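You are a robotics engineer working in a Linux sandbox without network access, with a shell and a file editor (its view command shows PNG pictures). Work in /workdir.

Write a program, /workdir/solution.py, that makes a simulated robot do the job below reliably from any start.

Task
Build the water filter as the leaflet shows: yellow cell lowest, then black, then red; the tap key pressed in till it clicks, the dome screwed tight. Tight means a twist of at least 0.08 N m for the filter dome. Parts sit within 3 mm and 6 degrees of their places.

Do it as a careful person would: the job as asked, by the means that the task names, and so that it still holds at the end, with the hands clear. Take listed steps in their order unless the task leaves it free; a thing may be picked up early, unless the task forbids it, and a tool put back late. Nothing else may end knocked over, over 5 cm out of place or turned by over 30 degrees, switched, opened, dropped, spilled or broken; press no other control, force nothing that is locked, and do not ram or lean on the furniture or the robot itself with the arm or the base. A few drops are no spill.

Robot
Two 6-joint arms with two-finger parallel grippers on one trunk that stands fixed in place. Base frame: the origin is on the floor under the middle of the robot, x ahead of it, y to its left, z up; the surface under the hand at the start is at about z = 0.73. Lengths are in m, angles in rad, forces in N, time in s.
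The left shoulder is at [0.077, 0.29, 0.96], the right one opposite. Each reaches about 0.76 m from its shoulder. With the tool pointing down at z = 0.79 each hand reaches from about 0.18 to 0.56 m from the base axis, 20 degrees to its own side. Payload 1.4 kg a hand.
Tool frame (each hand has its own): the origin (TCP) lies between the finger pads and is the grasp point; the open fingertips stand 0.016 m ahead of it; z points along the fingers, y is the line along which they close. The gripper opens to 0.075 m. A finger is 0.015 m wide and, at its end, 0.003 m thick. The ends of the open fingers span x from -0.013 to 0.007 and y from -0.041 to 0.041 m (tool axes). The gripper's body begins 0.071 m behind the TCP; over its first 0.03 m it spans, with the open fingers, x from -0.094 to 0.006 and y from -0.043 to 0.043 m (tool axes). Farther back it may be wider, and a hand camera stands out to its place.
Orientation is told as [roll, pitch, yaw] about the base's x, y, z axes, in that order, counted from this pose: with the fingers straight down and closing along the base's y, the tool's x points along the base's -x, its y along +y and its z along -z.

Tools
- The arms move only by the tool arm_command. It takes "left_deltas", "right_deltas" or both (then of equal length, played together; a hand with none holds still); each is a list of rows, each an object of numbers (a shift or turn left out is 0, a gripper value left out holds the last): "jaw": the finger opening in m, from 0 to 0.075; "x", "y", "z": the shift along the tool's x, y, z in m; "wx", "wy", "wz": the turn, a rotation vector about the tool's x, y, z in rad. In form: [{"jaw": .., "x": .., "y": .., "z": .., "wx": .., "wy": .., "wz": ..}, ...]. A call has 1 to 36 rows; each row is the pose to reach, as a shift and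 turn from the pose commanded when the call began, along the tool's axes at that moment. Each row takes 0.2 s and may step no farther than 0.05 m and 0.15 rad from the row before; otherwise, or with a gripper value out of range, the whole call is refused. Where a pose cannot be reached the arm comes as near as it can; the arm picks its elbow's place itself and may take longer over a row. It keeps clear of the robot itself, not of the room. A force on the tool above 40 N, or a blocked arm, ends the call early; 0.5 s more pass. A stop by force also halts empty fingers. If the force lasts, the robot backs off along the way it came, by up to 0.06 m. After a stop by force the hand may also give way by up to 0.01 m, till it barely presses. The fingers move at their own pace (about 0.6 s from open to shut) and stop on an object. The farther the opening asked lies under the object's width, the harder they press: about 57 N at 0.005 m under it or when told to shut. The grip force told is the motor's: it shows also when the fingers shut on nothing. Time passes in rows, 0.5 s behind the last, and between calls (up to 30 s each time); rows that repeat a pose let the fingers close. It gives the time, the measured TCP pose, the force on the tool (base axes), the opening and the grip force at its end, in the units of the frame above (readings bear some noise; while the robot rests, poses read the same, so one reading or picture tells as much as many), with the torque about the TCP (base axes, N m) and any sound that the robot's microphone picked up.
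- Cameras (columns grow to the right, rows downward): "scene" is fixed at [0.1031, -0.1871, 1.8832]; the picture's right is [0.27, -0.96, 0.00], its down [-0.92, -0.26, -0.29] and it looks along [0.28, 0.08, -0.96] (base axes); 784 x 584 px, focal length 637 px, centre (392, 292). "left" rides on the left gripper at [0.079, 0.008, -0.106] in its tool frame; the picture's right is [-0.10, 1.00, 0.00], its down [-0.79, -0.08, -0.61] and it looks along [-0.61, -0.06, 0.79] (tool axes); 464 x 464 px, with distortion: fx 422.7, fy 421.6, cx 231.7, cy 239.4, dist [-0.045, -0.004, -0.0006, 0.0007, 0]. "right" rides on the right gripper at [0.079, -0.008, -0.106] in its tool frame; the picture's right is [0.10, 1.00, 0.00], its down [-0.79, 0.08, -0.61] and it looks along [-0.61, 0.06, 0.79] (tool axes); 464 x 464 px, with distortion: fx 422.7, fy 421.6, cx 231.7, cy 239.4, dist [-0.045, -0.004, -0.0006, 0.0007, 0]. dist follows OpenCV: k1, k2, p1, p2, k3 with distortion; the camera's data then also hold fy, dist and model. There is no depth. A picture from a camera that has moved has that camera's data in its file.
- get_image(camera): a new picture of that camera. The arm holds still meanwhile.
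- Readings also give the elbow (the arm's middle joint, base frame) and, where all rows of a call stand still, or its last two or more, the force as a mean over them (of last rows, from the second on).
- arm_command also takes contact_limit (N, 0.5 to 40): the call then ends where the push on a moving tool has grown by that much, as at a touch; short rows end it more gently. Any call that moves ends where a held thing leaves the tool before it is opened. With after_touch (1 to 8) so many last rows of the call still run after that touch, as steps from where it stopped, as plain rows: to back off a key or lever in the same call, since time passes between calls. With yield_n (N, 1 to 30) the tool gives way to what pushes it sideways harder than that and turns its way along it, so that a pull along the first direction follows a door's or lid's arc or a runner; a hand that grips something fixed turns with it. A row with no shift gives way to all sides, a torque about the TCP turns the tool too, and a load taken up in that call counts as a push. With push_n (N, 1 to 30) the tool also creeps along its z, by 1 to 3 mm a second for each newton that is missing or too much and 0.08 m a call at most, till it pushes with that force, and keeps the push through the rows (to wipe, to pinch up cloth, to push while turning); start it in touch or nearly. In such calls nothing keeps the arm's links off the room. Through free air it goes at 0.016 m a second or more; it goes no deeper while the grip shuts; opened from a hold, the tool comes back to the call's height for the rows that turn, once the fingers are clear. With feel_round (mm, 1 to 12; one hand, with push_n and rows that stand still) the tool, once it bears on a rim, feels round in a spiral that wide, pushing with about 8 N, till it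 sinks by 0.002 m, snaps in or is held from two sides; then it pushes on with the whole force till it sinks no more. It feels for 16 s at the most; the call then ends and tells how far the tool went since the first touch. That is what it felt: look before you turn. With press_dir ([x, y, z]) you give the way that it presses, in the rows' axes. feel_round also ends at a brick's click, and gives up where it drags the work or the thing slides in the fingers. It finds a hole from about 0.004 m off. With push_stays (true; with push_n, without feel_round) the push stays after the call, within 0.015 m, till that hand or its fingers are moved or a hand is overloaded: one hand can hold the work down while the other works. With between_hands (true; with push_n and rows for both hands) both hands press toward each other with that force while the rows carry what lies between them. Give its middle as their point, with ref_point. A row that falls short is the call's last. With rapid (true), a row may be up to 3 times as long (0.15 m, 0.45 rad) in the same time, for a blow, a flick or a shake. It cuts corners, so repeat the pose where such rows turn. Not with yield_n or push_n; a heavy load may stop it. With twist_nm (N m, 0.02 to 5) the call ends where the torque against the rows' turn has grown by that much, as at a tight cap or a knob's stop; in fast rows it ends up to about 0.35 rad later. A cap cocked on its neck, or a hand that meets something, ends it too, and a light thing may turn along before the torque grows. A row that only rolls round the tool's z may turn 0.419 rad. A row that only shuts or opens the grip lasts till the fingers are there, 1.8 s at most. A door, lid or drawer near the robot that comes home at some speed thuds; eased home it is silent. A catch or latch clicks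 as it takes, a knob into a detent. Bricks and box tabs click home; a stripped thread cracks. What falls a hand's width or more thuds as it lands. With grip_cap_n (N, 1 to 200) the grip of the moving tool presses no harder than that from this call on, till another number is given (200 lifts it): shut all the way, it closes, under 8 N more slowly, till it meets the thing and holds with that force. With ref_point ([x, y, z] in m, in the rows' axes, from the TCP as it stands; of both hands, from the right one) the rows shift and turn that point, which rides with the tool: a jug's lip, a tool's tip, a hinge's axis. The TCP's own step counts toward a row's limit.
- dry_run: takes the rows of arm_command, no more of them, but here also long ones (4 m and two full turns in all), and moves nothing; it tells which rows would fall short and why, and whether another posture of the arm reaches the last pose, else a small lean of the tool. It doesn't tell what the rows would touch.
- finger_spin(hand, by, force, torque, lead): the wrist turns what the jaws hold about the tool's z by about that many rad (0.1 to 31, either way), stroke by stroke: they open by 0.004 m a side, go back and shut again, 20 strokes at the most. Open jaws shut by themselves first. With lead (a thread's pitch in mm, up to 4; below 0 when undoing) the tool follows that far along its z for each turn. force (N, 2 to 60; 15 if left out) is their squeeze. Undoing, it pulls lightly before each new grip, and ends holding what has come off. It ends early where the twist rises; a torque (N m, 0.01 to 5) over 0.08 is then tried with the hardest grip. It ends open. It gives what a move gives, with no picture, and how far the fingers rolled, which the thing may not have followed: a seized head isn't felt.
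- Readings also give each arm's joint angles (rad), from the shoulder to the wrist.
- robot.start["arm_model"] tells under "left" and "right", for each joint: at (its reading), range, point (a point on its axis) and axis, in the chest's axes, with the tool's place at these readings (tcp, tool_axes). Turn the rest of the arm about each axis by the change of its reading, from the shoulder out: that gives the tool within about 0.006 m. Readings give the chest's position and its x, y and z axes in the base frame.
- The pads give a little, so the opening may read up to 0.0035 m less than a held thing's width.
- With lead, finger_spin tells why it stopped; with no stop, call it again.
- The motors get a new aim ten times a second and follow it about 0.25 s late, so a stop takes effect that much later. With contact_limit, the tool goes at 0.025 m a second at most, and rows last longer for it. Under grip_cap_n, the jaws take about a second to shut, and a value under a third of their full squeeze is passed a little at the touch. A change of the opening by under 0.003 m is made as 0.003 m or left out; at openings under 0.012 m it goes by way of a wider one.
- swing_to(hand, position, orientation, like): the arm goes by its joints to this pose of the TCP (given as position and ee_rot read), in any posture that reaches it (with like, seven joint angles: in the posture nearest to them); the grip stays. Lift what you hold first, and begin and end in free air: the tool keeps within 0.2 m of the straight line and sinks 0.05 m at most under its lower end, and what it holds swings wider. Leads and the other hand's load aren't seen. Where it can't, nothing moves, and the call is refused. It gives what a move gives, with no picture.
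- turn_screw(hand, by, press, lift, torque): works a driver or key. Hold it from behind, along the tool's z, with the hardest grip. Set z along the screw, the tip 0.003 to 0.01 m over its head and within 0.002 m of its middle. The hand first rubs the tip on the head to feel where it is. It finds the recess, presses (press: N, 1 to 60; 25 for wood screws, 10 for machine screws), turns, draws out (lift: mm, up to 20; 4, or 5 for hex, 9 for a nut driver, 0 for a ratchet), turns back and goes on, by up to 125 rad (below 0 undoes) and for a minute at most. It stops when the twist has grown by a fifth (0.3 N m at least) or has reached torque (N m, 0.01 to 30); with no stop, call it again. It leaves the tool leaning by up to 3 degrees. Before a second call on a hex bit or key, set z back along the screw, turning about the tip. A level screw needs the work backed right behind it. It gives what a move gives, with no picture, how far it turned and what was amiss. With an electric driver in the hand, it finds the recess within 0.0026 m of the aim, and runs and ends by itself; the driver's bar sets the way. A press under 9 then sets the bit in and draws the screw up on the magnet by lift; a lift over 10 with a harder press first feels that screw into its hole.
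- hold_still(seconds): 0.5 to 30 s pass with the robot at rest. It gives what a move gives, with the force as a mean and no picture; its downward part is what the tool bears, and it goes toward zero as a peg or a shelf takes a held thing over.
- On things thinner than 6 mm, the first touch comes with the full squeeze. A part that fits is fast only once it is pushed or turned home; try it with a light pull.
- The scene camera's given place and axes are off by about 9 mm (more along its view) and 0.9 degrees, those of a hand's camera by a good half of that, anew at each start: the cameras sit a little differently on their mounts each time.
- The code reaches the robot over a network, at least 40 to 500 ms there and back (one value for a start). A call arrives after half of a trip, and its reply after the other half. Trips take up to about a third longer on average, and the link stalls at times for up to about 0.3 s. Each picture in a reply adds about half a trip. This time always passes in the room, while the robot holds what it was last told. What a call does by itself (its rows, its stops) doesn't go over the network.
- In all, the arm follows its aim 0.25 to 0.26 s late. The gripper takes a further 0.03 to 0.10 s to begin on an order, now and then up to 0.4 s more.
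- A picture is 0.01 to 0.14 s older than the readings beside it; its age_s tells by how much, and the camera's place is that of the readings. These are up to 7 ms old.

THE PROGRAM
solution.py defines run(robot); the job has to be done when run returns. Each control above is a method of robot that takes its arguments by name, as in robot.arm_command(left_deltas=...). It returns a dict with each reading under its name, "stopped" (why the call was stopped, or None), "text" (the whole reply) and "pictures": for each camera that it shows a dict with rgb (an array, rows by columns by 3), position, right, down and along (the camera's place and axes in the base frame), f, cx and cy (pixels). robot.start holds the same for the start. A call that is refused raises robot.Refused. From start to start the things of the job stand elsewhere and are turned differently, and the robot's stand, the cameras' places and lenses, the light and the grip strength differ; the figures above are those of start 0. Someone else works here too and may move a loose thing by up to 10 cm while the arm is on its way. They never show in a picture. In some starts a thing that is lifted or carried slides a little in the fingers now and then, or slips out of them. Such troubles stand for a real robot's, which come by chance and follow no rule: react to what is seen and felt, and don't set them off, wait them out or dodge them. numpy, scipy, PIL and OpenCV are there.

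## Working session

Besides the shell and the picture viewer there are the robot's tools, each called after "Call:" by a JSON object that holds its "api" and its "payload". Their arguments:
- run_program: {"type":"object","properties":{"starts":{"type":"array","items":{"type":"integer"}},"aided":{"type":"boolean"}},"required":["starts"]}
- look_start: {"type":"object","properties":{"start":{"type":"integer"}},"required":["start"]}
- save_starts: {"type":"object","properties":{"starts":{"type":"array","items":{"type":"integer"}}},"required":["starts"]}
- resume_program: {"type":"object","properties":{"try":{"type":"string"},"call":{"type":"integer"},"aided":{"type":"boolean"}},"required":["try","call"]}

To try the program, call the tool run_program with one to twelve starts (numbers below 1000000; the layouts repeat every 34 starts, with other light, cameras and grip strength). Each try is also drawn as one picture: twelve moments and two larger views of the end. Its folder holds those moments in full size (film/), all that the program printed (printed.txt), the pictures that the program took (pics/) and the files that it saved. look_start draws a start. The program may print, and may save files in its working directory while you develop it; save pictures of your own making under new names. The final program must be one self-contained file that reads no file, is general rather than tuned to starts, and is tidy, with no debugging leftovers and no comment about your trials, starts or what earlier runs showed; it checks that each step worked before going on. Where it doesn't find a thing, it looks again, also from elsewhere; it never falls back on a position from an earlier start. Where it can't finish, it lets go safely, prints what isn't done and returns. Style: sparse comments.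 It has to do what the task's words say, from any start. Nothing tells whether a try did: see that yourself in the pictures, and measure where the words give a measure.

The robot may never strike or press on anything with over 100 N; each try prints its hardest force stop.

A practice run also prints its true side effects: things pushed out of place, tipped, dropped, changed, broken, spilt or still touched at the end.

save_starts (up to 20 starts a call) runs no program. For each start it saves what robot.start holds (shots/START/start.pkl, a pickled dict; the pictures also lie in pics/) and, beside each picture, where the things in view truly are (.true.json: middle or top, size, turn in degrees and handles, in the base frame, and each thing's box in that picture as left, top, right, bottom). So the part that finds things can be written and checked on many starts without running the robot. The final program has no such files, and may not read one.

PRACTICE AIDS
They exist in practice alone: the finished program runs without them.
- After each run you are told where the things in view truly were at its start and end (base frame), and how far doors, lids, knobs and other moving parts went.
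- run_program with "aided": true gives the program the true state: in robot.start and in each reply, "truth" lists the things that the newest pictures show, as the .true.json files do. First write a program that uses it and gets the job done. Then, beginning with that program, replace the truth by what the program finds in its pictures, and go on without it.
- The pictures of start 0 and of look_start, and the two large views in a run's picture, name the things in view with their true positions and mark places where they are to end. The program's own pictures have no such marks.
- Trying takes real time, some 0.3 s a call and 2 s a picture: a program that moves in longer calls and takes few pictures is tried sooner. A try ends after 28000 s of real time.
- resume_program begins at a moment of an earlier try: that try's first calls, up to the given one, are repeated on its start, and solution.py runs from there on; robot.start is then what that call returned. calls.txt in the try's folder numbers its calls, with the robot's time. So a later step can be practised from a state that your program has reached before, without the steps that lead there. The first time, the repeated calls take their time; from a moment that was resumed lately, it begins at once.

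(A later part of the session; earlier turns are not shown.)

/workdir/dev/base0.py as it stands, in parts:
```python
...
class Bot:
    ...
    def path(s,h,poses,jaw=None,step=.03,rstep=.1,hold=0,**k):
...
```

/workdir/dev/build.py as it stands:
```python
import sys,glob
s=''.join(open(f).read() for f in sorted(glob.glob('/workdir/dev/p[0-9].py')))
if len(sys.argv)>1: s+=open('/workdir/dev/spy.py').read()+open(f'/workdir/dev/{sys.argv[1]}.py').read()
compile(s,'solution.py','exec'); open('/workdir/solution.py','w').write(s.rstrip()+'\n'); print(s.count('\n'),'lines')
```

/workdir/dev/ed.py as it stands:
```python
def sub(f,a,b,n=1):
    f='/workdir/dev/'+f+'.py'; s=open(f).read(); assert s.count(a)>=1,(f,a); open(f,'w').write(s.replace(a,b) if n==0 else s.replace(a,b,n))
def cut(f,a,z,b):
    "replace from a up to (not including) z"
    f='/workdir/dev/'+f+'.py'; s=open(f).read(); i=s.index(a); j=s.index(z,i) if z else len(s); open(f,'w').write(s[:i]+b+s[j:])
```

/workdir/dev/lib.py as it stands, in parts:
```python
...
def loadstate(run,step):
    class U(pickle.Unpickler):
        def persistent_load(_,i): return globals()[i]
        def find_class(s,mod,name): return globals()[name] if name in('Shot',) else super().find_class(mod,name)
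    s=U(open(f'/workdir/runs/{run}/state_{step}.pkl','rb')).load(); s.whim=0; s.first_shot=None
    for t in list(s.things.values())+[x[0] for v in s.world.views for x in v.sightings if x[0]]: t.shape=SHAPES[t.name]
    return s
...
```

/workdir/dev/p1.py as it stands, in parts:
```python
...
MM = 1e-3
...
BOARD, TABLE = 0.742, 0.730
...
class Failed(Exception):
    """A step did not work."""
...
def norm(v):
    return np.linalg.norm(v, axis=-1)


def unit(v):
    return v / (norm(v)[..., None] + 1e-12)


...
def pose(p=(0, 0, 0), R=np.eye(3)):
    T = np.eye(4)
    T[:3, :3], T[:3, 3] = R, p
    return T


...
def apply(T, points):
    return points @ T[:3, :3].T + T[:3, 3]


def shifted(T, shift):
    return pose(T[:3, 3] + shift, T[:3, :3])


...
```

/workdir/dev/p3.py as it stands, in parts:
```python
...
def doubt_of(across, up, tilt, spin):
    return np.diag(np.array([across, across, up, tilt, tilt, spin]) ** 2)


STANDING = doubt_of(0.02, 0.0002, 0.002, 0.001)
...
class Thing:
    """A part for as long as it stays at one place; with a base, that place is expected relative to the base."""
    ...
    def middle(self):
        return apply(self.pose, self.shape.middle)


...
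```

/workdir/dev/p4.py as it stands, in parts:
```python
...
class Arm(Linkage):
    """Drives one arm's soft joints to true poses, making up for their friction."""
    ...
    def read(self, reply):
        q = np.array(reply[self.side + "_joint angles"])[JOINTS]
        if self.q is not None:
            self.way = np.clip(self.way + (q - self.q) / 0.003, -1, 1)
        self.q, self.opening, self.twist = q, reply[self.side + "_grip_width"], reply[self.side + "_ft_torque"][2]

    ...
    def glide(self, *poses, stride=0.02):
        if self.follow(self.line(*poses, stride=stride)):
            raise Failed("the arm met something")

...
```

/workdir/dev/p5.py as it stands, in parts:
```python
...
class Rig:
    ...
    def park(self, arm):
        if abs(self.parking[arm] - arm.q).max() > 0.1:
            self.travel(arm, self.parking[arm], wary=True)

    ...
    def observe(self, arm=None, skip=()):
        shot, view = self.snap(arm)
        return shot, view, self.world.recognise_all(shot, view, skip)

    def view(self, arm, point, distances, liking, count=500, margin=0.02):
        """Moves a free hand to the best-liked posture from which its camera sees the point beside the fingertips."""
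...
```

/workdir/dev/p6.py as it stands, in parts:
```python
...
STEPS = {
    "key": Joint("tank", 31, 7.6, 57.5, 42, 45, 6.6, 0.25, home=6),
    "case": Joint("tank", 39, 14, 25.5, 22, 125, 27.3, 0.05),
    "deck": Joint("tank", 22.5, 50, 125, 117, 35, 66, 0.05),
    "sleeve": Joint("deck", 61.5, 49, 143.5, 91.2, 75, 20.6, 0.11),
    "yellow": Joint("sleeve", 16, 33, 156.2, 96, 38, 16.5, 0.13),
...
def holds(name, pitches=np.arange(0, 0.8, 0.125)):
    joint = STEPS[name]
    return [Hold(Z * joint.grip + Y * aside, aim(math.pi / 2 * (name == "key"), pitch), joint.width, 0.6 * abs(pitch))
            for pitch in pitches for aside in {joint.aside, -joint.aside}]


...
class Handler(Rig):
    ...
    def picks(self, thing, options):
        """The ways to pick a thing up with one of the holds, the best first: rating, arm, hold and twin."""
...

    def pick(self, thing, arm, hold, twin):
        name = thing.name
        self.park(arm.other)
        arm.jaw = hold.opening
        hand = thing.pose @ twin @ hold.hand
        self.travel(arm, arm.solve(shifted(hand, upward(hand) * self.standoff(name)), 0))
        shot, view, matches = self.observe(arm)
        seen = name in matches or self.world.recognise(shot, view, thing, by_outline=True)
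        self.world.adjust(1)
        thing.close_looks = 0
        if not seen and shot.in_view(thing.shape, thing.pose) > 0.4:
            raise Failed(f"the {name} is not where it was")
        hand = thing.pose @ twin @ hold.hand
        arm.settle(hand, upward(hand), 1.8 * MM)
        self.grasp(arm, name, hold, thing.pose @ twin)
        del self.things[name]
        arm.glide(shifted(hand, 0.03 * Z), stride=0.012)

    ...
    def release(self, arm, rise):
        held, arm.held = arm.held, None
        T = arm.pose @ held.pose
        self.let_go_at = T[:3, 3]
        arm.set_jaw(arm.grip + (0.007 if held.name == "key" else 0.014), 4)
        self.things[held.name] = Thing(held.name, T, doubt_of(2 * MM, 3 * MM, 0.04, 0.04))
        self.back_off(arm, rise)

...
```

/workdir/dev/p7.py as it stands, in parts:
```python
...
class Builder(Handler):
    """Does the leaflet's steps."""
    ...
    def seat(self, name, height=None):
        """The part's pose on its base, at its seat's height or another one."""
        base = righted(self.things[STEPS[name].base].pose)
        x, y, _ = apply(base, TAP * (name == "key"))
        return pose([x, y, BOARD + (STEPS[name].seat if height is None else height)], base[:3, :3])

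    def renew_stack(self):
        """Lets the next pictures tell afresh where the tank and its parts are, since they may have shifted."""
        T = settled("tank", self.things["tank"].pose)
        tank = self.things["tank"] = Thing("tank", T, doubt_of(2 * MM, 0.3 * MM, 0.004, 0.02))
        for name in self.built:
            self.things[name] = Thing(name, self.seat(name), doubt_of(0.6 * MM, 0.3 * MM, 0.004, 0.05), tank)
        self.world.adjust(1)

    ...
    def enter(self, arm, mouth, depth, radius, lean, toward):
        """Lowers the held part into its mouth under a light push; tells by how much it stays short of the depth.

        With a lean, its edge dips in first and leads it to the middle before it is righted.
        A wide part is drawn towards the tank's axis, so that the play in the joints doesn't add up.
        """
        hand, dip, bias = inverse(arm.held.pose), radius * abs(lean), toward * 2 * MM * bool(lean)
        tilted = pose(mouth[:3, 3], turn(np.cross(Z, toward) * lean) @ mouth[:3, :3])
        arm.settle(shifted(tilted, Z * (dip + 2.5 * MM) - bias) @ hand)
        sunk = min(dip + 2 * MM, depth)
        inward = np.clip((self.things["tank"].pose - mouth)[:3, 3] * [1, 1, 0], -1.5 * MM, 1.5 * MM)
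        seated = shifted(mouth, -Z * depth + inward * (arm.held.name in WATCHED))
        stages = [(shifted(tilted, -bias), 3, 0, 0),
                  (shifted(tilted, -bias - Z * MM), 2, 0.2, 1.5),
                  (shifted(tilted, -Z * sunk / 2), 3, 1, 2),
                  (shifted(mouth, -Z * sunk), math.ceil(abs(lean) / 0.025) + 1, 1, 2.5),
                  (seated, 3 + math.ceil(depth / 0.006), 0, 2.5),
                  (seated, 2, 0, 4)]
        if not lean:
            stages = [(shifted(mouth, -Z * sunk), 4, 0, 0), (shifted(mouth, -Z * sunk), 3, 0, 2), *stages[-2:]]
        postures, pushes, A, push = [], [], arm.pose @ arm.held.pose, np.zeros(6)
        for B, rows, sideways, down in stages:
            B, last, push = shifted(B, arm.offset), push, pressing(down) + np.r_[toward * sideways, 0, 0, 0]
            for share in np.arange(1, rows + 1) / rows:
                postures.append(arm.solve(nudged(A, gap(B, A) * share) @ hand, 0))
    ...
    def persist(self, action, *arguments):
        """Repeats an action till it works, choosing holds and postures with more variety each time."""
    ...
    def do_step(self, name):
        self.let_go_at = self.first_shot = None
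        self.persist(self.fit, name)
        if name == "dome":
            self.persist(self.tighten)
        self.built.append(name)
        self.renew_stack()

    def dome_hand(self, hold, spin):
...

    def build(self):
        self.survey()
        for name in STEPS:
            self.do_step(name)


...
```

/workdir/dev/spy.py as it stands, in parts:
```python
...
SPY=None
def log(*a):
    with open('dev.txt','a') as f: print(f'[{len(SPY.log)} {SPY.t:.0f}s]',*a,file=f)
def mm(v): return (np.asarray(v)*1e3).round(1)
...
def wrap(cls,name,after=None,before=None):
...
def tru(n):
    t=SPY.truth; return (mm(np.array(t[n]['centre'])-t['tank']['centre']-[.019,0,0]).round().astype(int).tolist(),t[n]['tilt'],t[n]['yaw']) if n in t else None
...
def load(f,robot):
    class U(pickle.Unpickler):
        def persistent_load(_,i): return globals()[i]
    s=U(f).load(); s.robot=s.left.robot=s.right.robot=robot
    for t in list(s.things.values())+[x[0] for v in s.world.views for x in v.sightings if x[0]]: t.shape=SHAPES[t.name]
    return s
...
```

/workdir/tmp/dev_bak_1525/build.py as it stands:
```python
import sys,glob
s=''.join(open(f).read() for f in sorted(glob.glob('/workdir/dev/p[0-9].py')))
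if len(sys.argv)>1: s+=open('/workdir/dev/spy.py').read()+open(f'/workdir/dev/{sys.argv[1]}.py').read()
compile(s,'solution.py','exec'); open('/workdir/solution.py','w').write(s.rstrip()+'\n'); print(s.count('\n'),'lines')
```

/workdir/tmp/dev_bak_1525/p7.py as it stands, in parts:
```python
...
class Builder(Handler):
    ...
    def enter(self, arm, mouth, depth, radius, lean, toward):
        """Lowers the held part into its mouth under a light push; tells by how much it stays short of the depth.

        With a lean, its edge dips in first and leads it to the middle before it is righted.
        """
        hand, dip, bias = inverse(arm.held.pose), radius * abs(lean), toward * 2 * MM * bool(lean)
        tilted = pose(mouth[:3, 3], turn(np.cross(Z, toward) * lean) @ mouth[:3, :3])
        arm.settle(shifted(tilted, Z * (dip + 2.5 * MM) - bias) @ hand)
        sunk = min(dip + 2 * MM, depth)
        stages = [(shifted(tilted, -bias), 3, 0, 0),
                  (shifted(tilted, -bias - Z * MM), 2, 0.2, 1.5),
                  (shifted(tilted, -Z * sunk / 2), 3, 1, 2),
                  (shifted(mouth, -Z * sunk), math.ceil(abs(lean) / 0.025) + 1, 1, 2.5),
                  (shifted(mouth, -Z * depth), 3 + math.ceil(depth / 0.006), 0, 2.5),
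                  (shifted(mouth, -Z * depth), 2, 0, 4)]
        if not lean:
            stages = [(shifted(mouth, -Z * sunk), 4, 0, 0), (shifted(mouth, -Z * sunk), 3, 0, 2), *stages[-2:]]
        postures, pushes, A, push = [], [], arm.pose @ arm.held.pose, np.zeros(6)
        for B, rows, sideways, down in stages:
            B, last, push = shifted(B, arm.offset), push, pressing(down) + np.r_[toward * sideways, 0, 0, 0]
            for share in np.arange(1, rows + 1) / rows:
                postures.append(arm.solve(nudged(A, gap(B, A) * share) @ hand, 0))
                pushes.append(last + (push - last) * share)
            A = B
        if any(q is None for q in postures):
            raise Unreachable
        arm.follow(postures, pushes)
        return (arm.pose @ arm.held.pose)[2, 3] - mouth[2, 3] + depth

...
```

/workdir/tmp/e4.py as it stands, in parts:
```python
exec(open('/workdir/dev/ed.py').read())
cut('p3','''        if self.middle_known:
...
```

```bash
cd /workdir; python - <<'E'
exec(open('/workdir/dev/ed.py').read())
sub('p7','''        A wide part is drawn towards the tank's axis, so that the play in the joints doesn't add up.
''','')
cut('p7','        inward = np.clip','        stages = [','')
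sub('p7','(seated, ','(shifted(mouth, -Z * depth), ',0)
sub('p7','def renew_stack(self):','def renew_stack(self, play=0.6 * MM):')
sub('p7','''self.seat(name), doubt_of(0.6 * MM, 0.3 * MM, 0.004, 0.05), tank)''','''self.seat(name), doubt_of(play, 0.3 * MM, 0.004, 0.05), tank)''')
sub('p6','''    def pick(self, thing, arm, hold, twin):
        name''','''    def pick(self, thing, arm, hold, twin, lift=0.03):
        name''')
sub('p6','arm.glide(shifted(hand, 0.03 * Z), stride=0.012)','arm.glide(shifted(hand, lift * Z), stride=0.012)')
sub('p7','''            self.persist(self.tighten)
''','''            self.persist(self.tighten)
        if name == "lid":
            self.persist(self.centre)
''')
sub('p7','''    def build(self):''','''    def lid_astray(self):
        """How far the lid is seen to lie from the tank's axis, from two sides and from above."""
        self.renew_stack(1.2 * MM)
        tank = self.things["tank"]
        lid = self.things["lid"] = Thing("lid", self.seat("lid"), doubt_of(2 * MM, 0.5 * MM, 0.005, 0.05), tank)
        point = (tank.middle + lid.middle) / 2 - 0.03 * Z
        for arm in sorted(self.arms, key=lambda a: -norm(a.q - self.parking[a])):
            side = unit(np.array([-1, arm.sign, 0.8]))
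            with contextlib.suppress(Failed):
                self.view(arm, point, (0.32, 0.4), lambda q, eye: 20 * side @ unit(eye - point), 900)
                self.observe(arm)
            self.park(arm)
        self.observe()
        return norm((lid.middle - tank.middle)[:2])

    def centre(self):
        """Draws the lid to the tank's axis if the play in the joints below it has added up."""
        if self.lid_astray() < 2 * MM + self.whim * 5 * MM:
            return
        lid = self.things["lid"]
        if ways := self.picks(lid, holds("lid")):
            arm = ways[0][1]
            with contextlib.suppress(Failed):
                self.pick(lid, *ways[0][1:], lift=MM)
                goal = shifted(arm.pose, -arm.offset)
                for _ in range(8):
                    miss = (self.things["tank"].pose - arm.pose @ arm.held.pose)[:3, 3] * [1, 1, 0]
                    if norm(miss) < 0.7 * MM:
                        break
                    goal = shifted(goal, 0.7 * miss)
                    arm.glide(goal, goal)
            if arm.held:
                self.release(arm, STEPS["lid"].lift)
        raise Failed("the lid lay off centre")

    def build(self):''')
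E
cat >> dev/spy.py <<'E'
def _off(s,n): return mm(s.things[n].middle-s.things['tank'].middle)[:2]
wrap(Builder,'lid_astray',lambda s,r,c:log(' astray %.1f'%(r*1e3),'looks',[s.things[n].close_looks for n in('tank','ring','lid')],'lid',_off(s,'lid'),tru('lid')[0],'ring',_off(s,'ring'),tru('ring')[0]))
E
cat > dev/x10.py <<'E'

# ======== test: the lid is centred at least once
_la=Builder.lid_astray
def _la2(s):
    r=_la(s); return 9 if s.whim==0 else r
Builder.lid_astray=_la2
_gl=Arm.glide
def _gl2(s,*p,**k):
    r=_gl(s,*p,**k)
    if SPY.tag=='lid' and s.held and (len(p)==2 and p[0] is p[1] or len(p)==1 and abs((s.pose@s.held.pose)[2,3]-BOARD-.2068)<.006): log('   nudge',mm((s.pose@s.held.pose)[:3,3]-B.things['tank'].pose[:3,3]-.2068*Z),tru('lid'))
    return r
Arm.glide=_gl2
_bi=Builder.__init__
def _bi2(s,r):
    global B; B=s; _bi(s,r)
Builder.__init__=_bi2
E
python dev/build.py x10; cat > tmp/t5.py <<'E'
exec(open('/workdir/dev/lib.py').read())
for run in ('020_start116','020_start134','020_start142','019_start121','019_start120','020_start144'):
    b=loadstate(run,'lid'); b.things['lid']=Thing('lid',b.seat('lid'),STANDING); tank=b.things['tank']; point=(tank.middle+b.things['lid'].middle)/2-.03*Z; o=[]
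    for arm in b.arms:
        for a in b.arms: a.q=b.parking[a].copy()
        b.travel=lambda arm,q,**k:setattr(arm,'q',q)
        side=unit(np.array([-1,arm.sign,.8])); b.view(arm,point,(.32,.4),lambda q,eye:20*side@unit(eye-point),900)
        d=apply(arm.pose,arm.camera_rest[:3,3])-point; o.append('az %.0f el %.0f d %.2f'%(math.degrees(math.atan2(d[1],-d[0])),math.degrees(math.asin(unit(d)[2])),norm(d)))
    print(run,tank.middle.round(2),o,[(round(w[0],2),w[1].side) for w in b.picks(b.things['lid'],holds('lid'))[:2]])
E
python tmp/t5.py
```

```text
2219 lines
020_start116 [0.43 0.1  0.8 ] ['az 45 el 31 d 0.39', 'az -45 el 31 d 0.34'] [(np.float64(1.39), 'left'), (np.float64(1.32), 'left')]
020_start134 [ 0.44 -0.    0.8 ] ['az 47 el 33 d 0.34', 'az -44 el 29 d 0.37'] [(np.float64(1.38), 'right'), (np.float64(1.31), 'left')]
020_start142 [0.43 0.04 0.8 ] ['az 45 el 27 d 0.39', 'az -44 el 31 d 0.39'] [(np.float64(1.38), 'left'), (np.float64(1.31), 'left')]
019_start121 [0.53 0.05 0.8 ] ['az 45 el 28 d 0.37', 'az -44 el 29 d 0.36'] [(np.float64(1.31), 'left'), (np.float64(1.24), 'left')]
019_start120 [0.54 0.   0.8 ] ['az 45 el 33 d 0.35', 'az -47 el 28 d 0.37'] [(np.float64(1.25), 'right'), (np.float64(1.24), 'left')]
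020_start144 [0.48 0.01 0.8 ] ['az 46 el 31 d 0.39', 'az -43 el 31 d 0.38'] [(np.float64(1.31), 'left'), (np.float64(1.31), 'right')]
```

Call:
{"api": "run_program", "payload": {"starts": [171,172,177,179,180,181,183,187,199,200], "aided": true}}

```text
start 171: the program crashed; ended at 2 s after 1 calls; force stops 0; side effects: none; picture: runs/021_start171/film.png
truly, at the start (base frame, m): mineral stone case middle [0.47, 0.19, 0.765], turned -90.0 degrees; filter deck middle [0.335, 0.225, 0.755], turned -90.0 degrees; cartridge sleeve middle [0.545, 0.203, 0.774], turned 81.0 degrees; sand cell middle [0.433, -0.078, 0.752], turned -163.0 degrees; charcoal cell middle [0.515, -0.223, 0.752], turned -48.0 degrees; resin cell middle [0.518, -0.097, 0.752], turned -12.0 degrees; tank ring middle [0.376, 0.431, 0.784], turned 148.0 degrees; tank lid middle [0.31, -0.276, 0.761], turned 74.0 degrees; tap key middle [0.519, -0.382, 0.748], turned 7.0 degrees; filter dome middle [0.271, -0.046, 0.771], turned 85.0 degrees; filter tank middle [0.411, 0.05, 0.804], turned -90.0 degrees; teak board middle [0.41, 0.05, 0.742], turned -90.0 degrees; red checked towel middle [0.374, -0.687, 0.751], its own corners [[0.367, -0.595, 0.731], [0.305, -0.728, 0.731], [0.38, -0.776, 0.741], [0.404, -0.615, 0.731]], 25% lying open
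truly, at the end (base frame, m): mineral stone case middle [0.47, 0.19, 0.765], turned -90.0 degrees; filter deck middle [0.335, 0.225, 0.755], turned -90.0 degrees; cartridge sleeve middle [0.545, 0.203, 0.774], turned 81.0 degrees; sand cell middle [0.433, -0.078, 0.752], turned -163.0 degrees; charcoal cell middle [0.515, -0.223, 0.752], turned -48.0 degrees; resin cell middle [0.518, -0.097, 0.752], turned -12.0 degrees; tank ring middle [0.376, 0.431, 0.784], turned 148.0 degrees; tank lid middle [0.31, -0.276, 0.761], turned 74.0 degrees; tap key middle [0.519, -0.382, 0.748], turned 7.0 degrees; filter dome middle [0.271, -0.046, 0.771], turned 85.0 degrees; red checked towel middle [0.374, -0.687, 0.751], its own corners [[0.367, -0.595, 0.731], [0.305, -0.728, 0.731], [0.38, -0.776, 0.741], [0.404, -0.615, 0.731]], 25% lying open
Traceback (most recent call last):
  File "solution.py", line 2113, in run
    builder.build()
    ~~~~~~~~~~~~~^^
  File "solution.py", line 2105, in build
    self.survey()
    ~~~~~~~~~~~^^
  File "solution.py", line 2165, in g
    try: r=f(self,*a,**k)
           ~^^^^^^^^^^^^^
  File "solution.py", line 1296, in survey
    self.park(arm)
    ~~~~~~~~~^^^^^
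  File "solution.py", line 1251, in park
    self.travel(arm, self.parking[arm], wary=True)
    ~~~~~~~~~~~^^^^^^^^^^^^^^^^^^^^^^^^^^^^^^^^^^^
  File "solution.py", line 1245, in travel
    if arm.follow(leg):
       ~~~~~~~~~~^^^^^
  File "solution.py", line 2158, in _follow
    FOLLOW.append(dict(side=self.side,q0=q0,P=np.array(postures),q=self.q.copy(),drive=self.drive.copy(),push=np.array(push),held=self.held and self.held.name,stop=r,i=len(SPY.log)-1)); return r
                                                                                                                                                                            ^^^^^^^
AttributeError: 'NoneType' object has no attribute 'log'

start 172: the program crashed; ended at 2 s after 1 calls; force stops 0; side effects: none; picture: runs/021_start172/film.png
truly, at the start (base frame, m): mineral stone case middle [0.475, 0.24, 0.765], turned -102.0 degrees; filter deck middle [0.335, 0.175, 0.755], turned -90.0 degrees; cartridge sleeve middle [0.557, 0.212, 0.774], turned 142.0 degrees; sand cell middle [0.264, -0.164, 0.752], turned 72.0 degrees; charcoal cell middle [0.518, -0.164, 0.752], turned -82.0 degrees; resin cell middle [0.301, -0.104, 0.752], turned -4.0 degrees; tank ring middle [0.387, 0.392, 0.784], turned 76.0 degrees; tank lid middle [0.312, -0.31, 0.761], turned -46.0 degrees; tap key middle [0.554, 0.058, 0.752], turned 7.0 degrees; filter dome middle [0.546, -0.364, 0.771], turned 171.0 degrees; filter tank middle [0.411, 0.0, 0.804], turned -90.0 degrees; teak board middle [0.41, 0.0, 0.742], turned -90.0 degrees; red checked towel middle [0.374, -0.737, 0.751], its own corners [[0.367, -0.645, 0.731], [0.305, -0.778, 0.731], [0.381, -0.826, 0.741], [0.404, -0.665, 0.731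]], 25% lying open; filter leaflet middle [0.691, -0.31, 0.863], turned -90.0 degrees
truly, at the end (base frame, m): mineral stone case middle [0.475, 0.24, 0.765], turned -102.0 degrees; filter deck middle [0.335, 0.175, 0.755], turned -90.0 degrees; cartridge sleeve middle [0.557, 0.212, 0.774], turned 142.0 degrees; sand cell middle [0.264, -0.164, 0.752], turned 72.0 degrees; charcoal cell middle [0.518, -0.164, 0.752], turned -82.0 degrees; resin cell middle [0.301, -0.104, 0.752], turned -4.0 degrees; tank ring middle [0.387, 0.392, 0.784], turned 76.0 degrees; tank lid middle [0.312, -0.31, 0.761], turned -46.0 degrees; tap key middle [0.554, 0.058, 0.752], turned 7.0 degrees; filter dome middle [0.546, -0.364, 0.771], turned 171.0 degrees; filter tank middle [0.411, 0.0, 0.804], turned -90.0 degrees; red checked towel middle [0.374, -0.737, 0.751], its own corners [[0.367, -0.645, 0.731], [0.305, -0.778, 0.731], [0.381, -0.826, 0.741], [0.404, -0.665, 0.731]], 25% lying open; teak board middle [0.41, 0.0, 0.742], turned -90.0 degrees; filter leaflet middle [0.691, -0.31, 0.863], turned -90.0 degrees
Traceback (most recent call last):
  File "solution.py", line 2113, in run
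    builder.build()
    ~~~~~~~~~~~~~^^
  File "solution.py", line 2105, in build
    self.survey()
    ~~~~~~~~~~~^^
  File "solution.py", line 2165, in g
    try: r=f(self,*a,**k)
           ~^^^^^^^^^^^^^
  File "solution.py", line 1296, in survey
    self.park(arm)
    ~~~~~~~~~^^^^^
  File "solution.py", line 1251, in park
    self.travel(arm, self.parking[arm], wary=True)
    ~~~~~~~~~~~^^^^^^^^^^^^^^^^^^^^^^^^^^^^^^^^^^^
  File "solution.py", line 1245, in travel
    if arm.follow(leg):
       ~~~~~~~~~~^^^^^
  File "solution.py", line 2158, in _follow
    FOLLOW.append(dict(side=self.side,q0=q0,P=np.array(postures),q=self.q.copy(),drive=self.drive.copy(),push=np.array(push),held=self.held and self.held.name,stop=r,i=len(SPY.log)-1)); return r
                                                                                                                                                                            ^^^^^^^
AttributeError: 'NoneType' object has no attribute 'log'

start 177: the program crashed; ended at 3 s after 1 calls; force stops 0; side effects: none; picture: runs/021_start177/film.png
truly, at the start (base frame, m): mineral stone case middle [0.483, 0.204, 0.765], turned -4.0 degrees; filter deck middle [0.335, 0.225, 0.755], turned -90.0 degrees; cartridge sleeve middle [0.544, 0.342, 0.774], turned 83.0 degrees; sand cell middle [0.55, -0.324, 0.752], turned -154.0 degrees; charcoal cell middle [0.317, -0.127, 0.752], turned 60.0 degrees; tank ring middle [0.365, 0.436, 0.784], turned -172.0 degrees; tank lid middle [0.301, -0.293, 0.761], turned 150.0 degrees; tap key middle [0.288, -0.074, 0.752], turned -114.0 degrees; filter dome middle [0.253, 0.018, 0.771], turned -55.0 degrees; filter tank middle [0.411, 0.05, 0.804], turned -90.0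 degrees; teak board middle [0.41, 0.05, 0.742], turned -90.0 degrees
truly, at the end (base frame, m): mineral stone case middle [0.483, 0.204, 0.765], turned -4.0 degrees; filter deck middle [0.335, 0.225, 0.755], turned -90.0 degrees; cartridge sleeve middle [0.544, 0.342, 0.774], turned 83.0 degrees; sand cell middle [0.55, -0.324, 0.752], turned -154.0 degrees; charcoal cell middle [0.317, -0.127, 0.752], turned 60.0 degrees; tank ring middle [0.365, 0.436, 0.784], turned -172.0 degrees; tank lid middle [0.301, -0.293, 0.761], turned 150.0 degrees; tap key middle [0.288, -0.074, 0.752], turned -114.0 degrees; filter dome middle [0.253, 0.018, 0.771], turned -55.0 degrees; filter tank middle [0.411, 0.05, 0.804], turned -90.0 degrees; teak board middle [0.41, 0.05, 0.742], turned -90.0 degrees
Traceback (most recent call last):
  File "solution.py", line 2113, in run
    builder.build()
    ~~~~~~~~~~~~~^^
  File "solution.py", line 2105, in build
    self.survey()
    ~~~~~~~~~~~^^
  File "solution.py", line 2165, in g
    try: r=f(self,*a,**k)
           ~^^^^^^^^^^^^^
  File "solution.py", line 1296, in survey
    self.park(arm)
    ~~~~~~~~~^^^^^
  File "solution.py", line 1251, in park
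    self.travel(arm, self.parking[arm], wary=True)
    ~~~~~~~~~~~^^^^^^^^^^^^^^^^^^^^^^^^^^^^^^^^^^^
  File "solution.py", line 1245, in travel
    if arm.follow(leg):
       ~~~~~~~~~~^^^^^
  File "solution.py", line 2158, in _follow
    FOLLOW.append(dict(side=self.side,q0=q0,P=np.array(postures),q=self.q.copy(),drive=self.drive.copy(),push=np.array(push),held=self.held and self.held.name,stop=r,i=len(SPY.log)-1)); return r
                                                                                                                                                                            ^^^^^^^
AttributeError: 'NoneType' object has no attribute 'log'

start 179: the program crashed; ended at 4 s after 1 calls; force stops 0; side effects: none; picture: runs/021_start179/film.png
truly, at the start (base frame, m): mineral stone case middle [0.586, 0.165, 0.765], turned -117.0 degrees; filter deck middle [0.355, 0.222, 0.755], turned 23.0 degrees; cartridge sleeve middle [0.285, 0.059, 0.774], turned 100.0 degrees; sand cell middle [0.591, -0.38, 0.752], turned -19.0 degrees; charcoal cell middle [0.58, -0.131, 0.752], turned 73.0 degrees; resin cell middle [0.514, -0.443, 0.746], turned 22.0 degrees; tank ring middle [0.413, 0.409, 0.784], turned 85.0 degrees; tank lid middle [0.337, -0.304, 0.761], turned 120.0 degrees; tap key middle [0.447, -0.146, 0.752], turned -35.0 degrees; filter dome middle [0.562, -0.198, 0.771], turned 81.0 degrees; filter tank middle [0.461, 0.0, 0.804], turned -90.0 degrees; teak board middle [0.46, 0.0, 0.742], turned -90.0 degrees; red checked towel middle [0.424, -0.737, 0.751], its own corners [[0.417, -0.645, 0.731], [0.355, -0.778, 0.731], [0.43, -0.826, 0.741], [0.454, -0.665, 0.731]], 25% lying open; wooden tray middle [-0.02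, -0.615, 0.741], turned 0.0 degrees
truly, at the end (base frame, m): mineral stone case middle [0.586, 0.165, 0.765], turned -117.0 degrees; filter deck middle [0.355, 0.222, 0.755], turned 23.0 degrees; cartridge sleeve middle [0.285, 0.059, 0.774], turned 100.0 degrees; sand cell middle [0.591, -0.38, 0.752], turned -19.0 degrees; charcoal cell middle [0.58, -0.131, 0.752], turned 73.0 degrees; resin cell middle [0.514, -0.443, 0.746], turned 22.0 degrees; tank ring middle [0.413, 0.409, 0.784], turned 85.0 degrees; tank lid middle [0.337, -0.304, 0.761], turned 120.0 degrees; tap key middle [0.447, -0.146, 0.752], turned -35.0 degrees; filter dome middle [0.562, -0.198, 0.771], turned 81.0 degrees; red checked towel middle [0.424, -0.737, 0.751], its own corners [[0.417, -0.645, 0.731], [0.355, -0.778, 0.731], [0.43, -0.826, 0.741], [0.454, -0.665, 0.731]], 25% lying open; wooden tray middle [-0.02, -0.615, 0.741], turned 0.0 degrees
Traceback (most recent call last):
  File "solution.py", line 2113, in run
    builder.build()
    ~~~~~~~~~~~~~^^
  File "solution.py", line 2105, in build
    self.survey()
    ~~~~~~~~~~~^^
  File "solution.py", line 2165, in g
    try: r=f(self,*a,**k)
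           ~^^^^^^^^^^^^^
  File "solution.py", line 1296, in survey
    self.park(arm)
    ~~~~~~~~~^^^^^
  File "solution.py", line 1251, in park
    self.travel(arm, self.parking[arm], wary=True)
    ~~~~~~~~~~~^^^^^^^^^^^^^^^^^^^^^^^^^^^^^^^^^^^
  File "solution.py", line 1245, in travel
    if arm.follow(leg):
       ~~~~~~~~~~^^^^^
  File "solution.py", line 2158, in _follow
    FOLLOW.append(dict(side=self.side,q0=q0,P=np.array(postures),q=self.q.copy(),drive=self.drive.copy(),push=np.array(push),held=self.held and self.held.name,stop=r,i=len(SPY.log)-1)); return r
                                                                                                                                                                            ^^^^^^^
AttributeError: 'NoneType' object has no attribute 'log'

start 180: the program crashed; ended at 3 s after 1 calls; force stops 0; side effects: none; picture: runs/021_start180/film.png
truly, at the start (base frame, m): mineral stone case middle [0.377, 0.372, 0.765], turned -114.0 degrees; filter deck middle [0.385, 0.175, 0.755], turned -90.0 degrees; cartridge sleeve middle [0.569, 0.221, 0.774], turned 180.0 degrees; sand cell middle [0.568, -0.42, 0.752], turned -125.0 degrees; charcoal cell middle [0.599, -0.216, 0.752], turned 165.0 degrees; resin cell middle [0.332, -0.231, 0.752], turned 57.0 degrees; tank ring middle [0.558, 0.363, 0.784], turned -116.0 degrees; tank lid middle [0.385, -0.375, 0.761], turned 170.0 degrees; tap key middle [0.564, -0.345, 0.752], turned -177.0 degrees; filter dome middle [0.296, -0.144, 0.771], turned 102.0 degrees; filter tank middle [0.461, 0.0, 0.804], turned -90.0 degrees; teak board middle [0.46, 0.0, 0.742], turned -90.0 degrees
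truly, at the end (base frame, m): mineral stone case middle [0.377, 0.372, 0.765], turned -114.0 degrees; filter deck middle [0.385, 0.175, 0.755], turned -90.0 degrees; cartridge sleeve middle [0.569, 0.221, 0.774], turned 180.0 degrees; sand cell middle [0.568, -0.42, 0.752], turned -125.0 degrees; charcoal cell middle [0.599, -0.216, 0.752], turned 165.0 degrees; resin cell middle [0.332, -0.231, 0.752], turned 57.0 degrees; tank ring middle [0.558, 0.363, 0.784], turned -116.0 degrees; tank lid middle [0.385, -0.375, 0.761], turned 170.0 degrees; tap key middle [0.564, -0.345, 0.752], turned -177.0 degrees; filter dome middle [0.296, -0.144, 0.771], turned 102.0 degrees; filter tank middle [0.461, 0.0, 0.804], turned -90.0 degrees; teak board middle [0.46, 0.0, 0.742], turned -90.0 degrees
Traceback (most recent call last):
  File "solution.py", line 2113, in run
    builder.build()
    ~~~~~~~~~~~~~^^
  File "solution.py", line 2105, in build
    self.survey()
    ~~~~~~~~~~~^^
  File "solution.py", line 2165, in g
    try: r=f(self,*a,**k)
           ~^^^^^^^^^^^^^
  File "solution.py", line 1296, in survey
    self.park(arm)
    ~~~~~~~~~^^^^^
  File "solution.py", line 1251, in park
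    self.travel(arm, self.parking[arm], wary=True)
    ~~~~~~~~~~~^^^^^^^^^^^^^^^^^^^^^^^^^^^^^^^^^^^
  File "solution.py", line 1245, in travel
    if arm.follow(leg):
       ~~~~~~~~~~^^^^^
  File "solution.py", line 2158, in _follow
    FOLLOW.append(dict(side=self.side,q0=q0,P=np.array(postures),q=self.q.copy(),drive=self.drive.copy(),push=np.array(push),held=self.held and self.held.name,stop=r,i=len(SPY.log)-1)); return r
                                                                                                                                                                            ^^^^^^^
AttributeError: 'NoneType' object has no attribute 'log'

start 181: the program crashed; ended at 3 s after 1 calls; force stops 0; side effects: none; picture: runs/021_start181/film.png
truly, at the start (base frame, m): mineral stone case middle [0.344, -0.028, 0.765], turned 107.0 degrees; filter deck middle [0.435, 0.225, 0.755], turned -90.0 degrees; cartridge sleeve middle [0.606, 0.206, 0.774], turned 14.0 degrees; sand cell middle [0.615, -0.218, 0.752], turned 176.0 degrees; charcoal cell middle [0.413, -0.104, 0.752], turned 170.0 degrees; resin cell middle [0.571, -0.391, 0.747], turned -171.0 degrees; tank ring middle [0.595, 0.397, 0.784], turned -83.0 degrees; tank lid middle [0.399, -0.318, 0.761], turned -72.0 degrees; tap key middle [0.356, -0.101, 0.752], turned 117.0 degrees; filter dome middle [0.485, -0.113, 0.771], turned 17.0 degrees; filter tank middle [0.511, 0.05, 0.804], turned -90.0 degrees; teak board middle [0.51, 0.05, 0.742], turned -90.0 degrees; wooden tray middle [0.03, -0.565, 0.741], turned 0.0 degrees; red checked towel middle [0.474, -0.687, 0.751], its own corners [[0.467, -0.595, 0.731], [0.405, -0.728, 0.731], [0.48, -0.776, 0.741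], [0.504, -0.615, 0.731]], 25% lying open
truly, at the end (base frame, m): mineral stone case middle [0.344, -0.028, 0.765], turned 107.0 degrees; filter deck middle [0.435, 0.225, 0.755], turned -90.0 degrees; cartridge sleeve middle [0.606, 0.206, 0.774], turned 14.0 degrees; sand cell middle [0.615, -0.218, 0.752], turned 176.0 degrees; charcoal cell middle [0.413, -0.104, 0.752], turned 170.0 degrees; resin cell middle [0.571, -0.391, 0.747], turned -171.0 degrees; tank ring middle [0.595, 0.397, 0.784], turned -83.0 degrees; tank lid middle [0.399, -0.318, 0.761], turned -72.0 degrees; tap key middle [0.356, -0.101, 0.752], turned 117.0 degrees; filter dome middle [0.485, -0.113, 0.771], turned 17.0 degrees; wooden tray middle [0.03, -0.565, 0.741], turned 0.0 degrees; red checked towel middle [0.474, -0.687, 0.751], its own corners [[0.467, -0.595, 0.731], [0.405, -0.728, 0.731], [0.48, -0.776, 0.741], [0.504, -0.615, 0.731]], 25% lying open
Traceback (most recent call last):
  File "solution.py", line 2113, in run
    builder.build()
    ~~~~~~~~~~~~~^^
  File "solution.py", line 2105, in build
    self.survey()
    ~~~~~~~~~~~^^
  File "solution.py", line 2165, in g
    try: r=f(self,*a,**k)
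           ~^^^^^^^^^^^^^
  File "solution.py", line 1296, in survey
    self.park(arm)
    ~~~~~~~~~^^^^^
  File "solution.py", line 1251, in park
    self.travel(arm, self.parking[arm], wary=True)
    ~~~~~~~~~~~^^^^^^^^^^^^^^^^^^^^^^^^^^^^^^^^^^^
  File "solution.py", line 1245, in travel
    if arm.follow(leg):
       ~~~~~~~~~~^^^^^
  File "solution.py", line 2158, in _follow
    FOLLOW.append(dict(side=self.side,q0=q0,P=np.array(postures),q=self.q.copy(),drive=self.drive.copy(),push=np.array(push),held=self.held and self.held.name,stop=r,i=len(SPY.log)-1)); return r
                                                                                                                                                                            ^^^^^^^
AttributeError: 'NoneType' object has no attribute 'log'

start 183: the program crashed; ended at 3 s after 1 calls; force stops 0; side effects: none; picture: runs/021_start183/film.png
truly, at the start (base frame, m): mineral stone case middle [0.52, 0.14, 0.765], turned -90.0 degrees; filter deck middle [0.385, 0.175, 0.755], turned -90.0 degrees; cartridge sleeve middle [0.548, 0.212, 0.774], turned 102.0 degrees; sand cell middle [0.6, -0.352, 0.752], turned -102.0 degrees; charcoal cell middle [0.426, -0.185, 0.752], turned 101.0 degrees; resin cell middle [0.31, -0.133, 0.752], turned 169.0 degrees; tank ring middle [0.485, 0.364, 0.784], turned -94.0 degrees; tank lid middle [0.367, -0.324, 0.761], turned -178.0 degrees; tap key middle [0.604, -0.277, 0.752], turned -56.0 degrees; filter dome middle [0.527, -0.387, 0.771], turned 28.0 degrees; filter tank middle [0.461, 0.0, 0.804], turned -90.0 degrees; teak board middle [0.46, 0.0, 0.742], turned -90.0 degrees; red checked towel middle [0.424, -0.737, 0.751], its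 own corners [[0.417, -0.645, 0.731], [0.355, -0.778, 0.731], [0.43, -0.826, 0.741], [0.454, -0.665, 0.731]], 25% lying open; wooden tray middle [-0.02, -0.615, 0.741], turned 0.0 degrees
truly, at the end (base frame, m): mineral stone case middle [0.52, 0.14, 0.765], turned -90.0 degrees; filter deck middle [0.385, 0.175, 0.755], turned -90.0 degrees; cartridge sleeve middle [0.548, 0.212, 0.774], turned 102.0 degrees; sand cell middle [0.6, -0.352, 0.752], turned -102.0 degrees; charcoal cell middle [0.426, -0.185, 0.752], turned 101.0 degrees; resin cell middle [0.31, -0.133, 0.752], turned 169.0 degrees; tank ring middle [0.485, 0.364, 0.784], turned -94.0 degrees; tank lid middle [0.367, -0.324, 0.761], turned -178.0 degrees; tap key middle [0.604, -0.277, 0.752], turned -56.0 degrees; filter dome middle [0.527, -0.387, 0.771], turned 28.0 degrees; red checked towel middle [0.424, -0.737, 0.751], its own corners [[0.417, -0.645, 0.731], [0.355, -0.778, 0.731], [0.43, -0.826, 0.741], [0.454, -0.665, 0.731]], 25% lying open; wooden tray middle [-0.02, -0.615, 0.741], turned 0.0 degrees
Traceback (most recent call last):
  File "solution.py", line 2113, in run
    builder.build()
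    ~~~~~~~~~~~~~^^
  File "solution.py", line 2105, in build
    self.survey()
    ~~~~~~~~~~~^^
  File "solution.py", line 2165, in g
    try: r=f(self,*a,**k)
           ~^^^^^^^^^^^^^
  File "solution.py", line 1296, in survey
    self.park(arm)
    ~~~~~~~~~^^^^^
  File "solution.py", line 1251, in park
    self.travel(arm, self.parking[arm], wary=True)
    ~~~~~~~~~~~^^^^^^^^^^^^^^^^^^^^^^^^^^^^^^^^^^^
  File "solution.py", line 1245, in travel
    if arm.follow(leg):
       ~~~~~~~~~~^^^^^
  File "solution.py", line 2158, in _follow
    FOLLOW.append(dict(side=self.side,q0=q0,P=np.array(postures),q=self.q.copy(),drive=self.drive.copy(),push=np.array(push),held=self.held and self.held.name,stop=r,i=len(SPY.log)-1)); return r
                                                                                                                                                                            ^^^^^^^
AttributeError: 'NoneType' object has no attribute 'log'

start 187: the program crashed; ended at 2 s after 1 calls; force stops 0; side effects: none; picture: runs/021_start187/film.png
truly, at the start (base frame, m): mineral stone case middle [0.287, 0.14, 0.765], turned 16.0 degrees; filter deck middle [0.385, 0.275, 0.755], turned -90.0 degrees; cartridge sleeve middle [0.604, 0.302, 0.774], turned 4.0 degrees; sand cell middle [0.517, -0.199, 0.752], turned 113.0 degrees; charcoal cell middle [0.401, -0.056, 0.752], turned 101.0 degrees; resin cell middle [0.568, -0.236, 0.752], turned 0.0 degrees; tank ring middle [0.484, 0.475, 0.784], turned -170.0 degrees; tank lid middle [0.341, -0.203, 0.761], turned -26.0 degrees; tap key middle [0.337, -0.074, 0.752], turned -43.0 degrees; filter dome middle [0.508, -0.345, 0.768], turned 166.0 degrees; filter tank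 middle [0.461, 0.1, 0.804], turned -90.0 degrees; teak board middle [0.46, 0.1, 0.742], turned -90.0 degrees; red checked towel middle [0.424, -0.637, 0.751], its own corners [[0.417, -0.545, 0.731], [0.355, -0.678, 0.731], [0.43, -0.726, 0.741], [0.454, -0.565, 0.731]], 25% lying open; wooden tray middle [-0.02, -0.515, 0.741], turned 0.0 degrees
truly, at the end (base frame, m): mineral stone case middle [0.287, 0.14, 0.765], turned 16.0 degrees; filter deck middle [0.385, 0.275, 0.755], turned -90.0 degrees; cartridge sleeve middle [0.604, 0.302, 0.774], turned 4.0 degrees; sand cell middle [0.517, -0.199, 0.752], turned 113.0 degrees; charcoal cell middle [0.401, -0.056, 0.752], turned 101.0 degrees; resin cell middle [0.568, -0.236, 0.752], turned 0.0 degrees; tank ring middle [0.484, 0.475, 0.784], turned -170.0 degrees; tank lid middle [0.341, -0.203, 0.761], turned -26.0 degrees; tap key middle [0.337, -0.074, 0.752], turned -43.0 degrees; filter dome middle [0.508, -0.345, 0.768], turned 166.0 degrees; red checked towel middle [0.424, -0.637, 0.751], its own corners [[0.417, -0.545, 0.731], [0.355, -0.678, 0.731], [0.43, -0.726, 0.741], [0.454, -0.565, 0.731]], 25% lying open; wooden tray middle [-0.02, -0.515, 0.741], turned 0.0 degrees; filter tank middle [0.461, 0.1, 0.804], turned -90.0 degrees
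Traceback (most recent call last):
  File "solution.py", line 2113, in run
    builder.build()
    ~~~~~~~~~~~~~^^
  File "solution.py", line 2105, in build
    self.survey()
    ~~~~~~~~~~~^^
  File "solution.py", line 2165, in g
    try: r=f(self,*a,**k)
           ~^^^^^^^^^^^^^
  File "solution.py", line 1296, in survey
    self.park(arm)
    ~~~~~~~~~^^^^^
  File "solution.py", line 1251, in park
    self.travel(arm, self.parking[arm], wary=True)
    ~~~~~~~~~~~^^^^^^^^^^^^^^^^^^^^^^^^^^^^^^^^^^^
  File "solution.py", line 1245, in travel
    if arm.follow(leg):
       ~~~~~~~~~~^^^^^
  File "solution.py", line 2158, in _follow
    FOLLOW.append(dict(side=self.side,q0=q0,P=np.array(postures),q=self.q.copy(),drive=self.drive.copy(),push=np.array(push),held=self.held and self.held.name,stop=r,i=len(SPY.log)-1)); return r
                                                                                                                                                                            ^^^^^^^
AttributeError: 'NoneType' object has no attribute 'log'

start 199: the program crashed; ended at 3 s after 1 calls; force stops 0; side effects: none; picture: runs/021_start199/film.png
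truly, at the start (base frame, m): mineral stone case middle [0.47, 0.24, 0.765], turned -90.0 degrees; filter deck middle [0.335, 0.275, 0.755], turned -90.0 degrees; cartridge sleeve middle [0.52, 0.342, 0.774], turned 20.0 degrees; sand cell middle [0.466, -0.294, 0.752], turned 65.0 degrees; charcoal cell middle [0.367, -0.029, 0.752], turned 170.0 degrees; resin cell middle [0.533, -0.3, 0.752], turned -99.0 degrees; tank ring middle [0.346, 0.498, 0.784], turned 134.0 degrees; tank lid middle [0.287, -0.208, 0.761], turned 167.0 degrees; tap key middle [0.56, -0.031, 0.752], turned 90.0 degrees; filter dome middle [0.246, 0.067, 0.771], turned -101.0 degrees; filter tank middle [0.411, 0.1, 0.804], turned -90.0 degrees; teak board middle [0.41, 0.1, 0.742], turned -90.0 degrees; red checked towel middle [0.374, -0.637, 0.751], its own corners [[0.367, -0.545, 0.731], [0.305, -0.678, 0.731], [0.38, -0.726, 0.741], [0.404, -0.565, 0.731]], 25% lying open; filter leaflet middle [0.691, -0.21, 0.863], turned -90.0 degrees
truly, at the end (base frame, m): mineral stone case middle [0.47, 0.24, 0.765], turned -90.0 degrees; filter deck middle [0.335, 0.275, 0.755], turned -90.0 degrees; cartridge sleeve middle [0.52, 0.342, 0.774], turned 20.0 degrees; sand cell middle [0.466, -0.294, 0.752], turned 65.0 degrees; charcoal cell middle [0.367, -0.029, 0.752], turned 170.0 degrees; resin cell middle [0.533, -0.3, 0.752], turned -99.0 degrees; tank ring middle [0.346, 0.498, 0.784], turned 134.0 degrees; tank lid middle [0.287, -0.208, 0.761], turned 167.0 degrees; tap key middle [0.56, -0.031, 0.752], turned 90.0 degrees; filter dome middle [0.246, 0.067, 0.771], turned -101.0 degrees; red checked towel middle [0.374, -0.637, 0.751], its own corners [[0.367, -0.545, 0.731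], [0.305, -0.678, 0.731], [0.38, -0.726, 0.741], [0.404, -0.565, 0.731]], 25% lying open; filter leaflet middle [0.691, -0.21, 0.863], turned -90.0 degrees
Traceback (most recent call last):
  File "solution.py", line 2113, in run
    builder.build()
    ~~~~~~~~~~~~~^^
  File "solution.py", line 2105, in build
    self.survey()
    ~~~~~~~~~~~^^
  File "solution.py", line 2165, in g
    try: r=f(self,*a,**k)
           ~^^^^^^^^^^^^^
  File "solution.py", line 1296, in survey
    self.park(arm)
    ~~~~~~~~~^^^^^
  File "solution.py", line 1251, in park
    self.travel(arm, self.parking[arm], wary=True)
    ~~~~~~~~~~~^^^^^^^^^^^^^^^^^^^^^^^^^^^^^^^^^^^
  File "solution.py", line 1245, in travel
    if arm.follow(leg):
       ~~~~~~~~~~^^^^^
  File "solution.py", line 2158, in _follow
    FOLLOW.append(dict(side=self.side,q0=q0,P=np.array(postures),q=self.q.copy(),drive=self.drive.copy(),push=np.array(push),held=self.held and self.held.name,stop=r,i=len(SPY.log)-1)); return r
                                                                                                                                                                            ^^^^^^^
AttributeError: 'NoneType' object has no attribute 'log'

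start 200: the program crashed; ended at 3 s after 1 calls; force stops 0; side effects: none; picture: runs/021_start200/film.png
truly, at the start (base frame, m): mineral stone case middle [0.476, -0.096, 0.765], turned 30.0 degrees; filter deck middle [0.335, 0.225, 0.755], turned -90.0 degrees; cartridge sleeve middle [0.241, 0.089, 0.774], turned -143.0 degrees; sand cell middle [0.435, -0.367, 0.752], turned 69.0 degrees; charcoal cell middle [0.263, -0.134, 0.752], turned -165.0 degrees; resin cell middle [0.248, -0.07, 0.752], turned 146.0 degrees; tank ring middle [0.492, 0.421, 0.784], turned -95.0 degrees; tank lid middle [0.312, -0.29, 0.761], turned 166.0 degrees; tap key middle [0.454, -0.219, 0.752], turned -81.0 degrees; filter dome middle [0.351, -0.099, 0.771], turned 0.0 degrees; filter tank middle [0.411, 0.05, 0.804], turned -90.0 degrees; teak board middle [0.41, 0.05, 0.742], turned -90.0 degrees; filter leaflet middle [0.691, -0.26, 0.863], turned -90.0 degrees
truly, at the end (base frame, m): mineral stone case middle [0.476, -0.096, 0.765], turned 30.0 degrees; filter deck middle [0.335, 0.225, 0.755], turned -90.0 degrees; cartridge sleeve middle [0.241, 0.089, 0.774], turned -143.0 degrees; sand cell middle [0.435, -0.367, 0.752], turned 69.0 degrees; charcoal cell middle [0.263, -0.134, 0.752], turned -165.0 degrees; resin cell middle [0.248, -0.07, 0.752], turned 146.0 degrees; tank ring middle [0.492, 0.421, 0.784], turned -95.0 degrees; tank lid middle [0.312, -0.29, 0.761], turned 166.0 degrees; tap key middle [0.454, -0.219, 0.752], turned -81.0 degrees; filter dome middle [0.351, -0.099, 0.771], turned 0.0 degrees; filter tank middle [0.411, 0.05, 0.804], turned -90.0 degrees; teak board middle [0.41, 0.05, 0.742], turned -90.0 degrees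; filter leaflet middle [0.691, -0.26, 0.863], turned -90.0 degrees
Traceback (most recent call last):
  File "solution.py", line 2113, in run
    builder.build()
    ~~~~~~~~~~~~~^^
  File "solution.py", line 2105, in build
    self.survey()
    ~~~~~~~~~~~^^
  File "solution.py", line 2165, in g
    try: r=f(self,*a,**k)
           ~^^^^^^^^^^^^^
  File "solution.py", line 1296, in survey
    self.park(arm)
    ~~~~~~~~~^^^^^
  File "solution.py", line 1251, in park
    self.travel(arm, self.parking[arm], wary=True)
    ~~~~~~~~~~~^^^^^^^^^^^^^^^^^^^^^^^^^^^^^^^^^^^
  File "solution.py", line 1245, in travel
    if arm.follow(leg):
       ~~~~~~~~~~^^^^^
  File "solution.py", line 2158, in _follow
    FOLLOW.append(dict(side=self.side,q0=q0,P=np.array(postures),q=self.q.copy(),drive=self.drive.copy(),push=np.array(push),held=self.held and self.held.name,stop=r,i=len(SPY.log)-1)); return r
                                                                                                                                                                            ^^^^^^^
AttributeError: 'NoneType' object has no attribute 'log'
```

```bash
cd /workdir; rm -rf runs/021_*; echo '' > dev/x7.py; sed -i '/^run=spied(run)/d' dev/x8.py; sed -i '/^_run=run$/d' dev/spy.py; printf '_run=run\nrun=spied(_run)\n' >> dev/spy.py
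cat >> dev/build.py <<'E'
# smoke test: the first calls on a robot that stands still
import os,pickle,runpy,tempfile
class Halt(BaseException): pass
class R:
    start=pickle.load(open('/workdir/shots/3/start.pkl','rb')); Refused=type('Refused',(Exception,),{}); n=0
    def __getattr__(s,name):
        def g(**k):
            R.n+=1
            if R.n>3: raise Halt
            return dict(R.start,stopped=None,text='')
        return g
os.chdir(tempfile.mkdtemp())
try: runpy.run_path('/workdir/solution.py')['run'](R()); print('SMOKE: returned early',os.path.exists('dev.txt') and open('dev.txt').read())
except Halt: print('smoke ok')
E
python dev/build.py x10
```

```text
2220 lines
cpu 21
smoke ok
```

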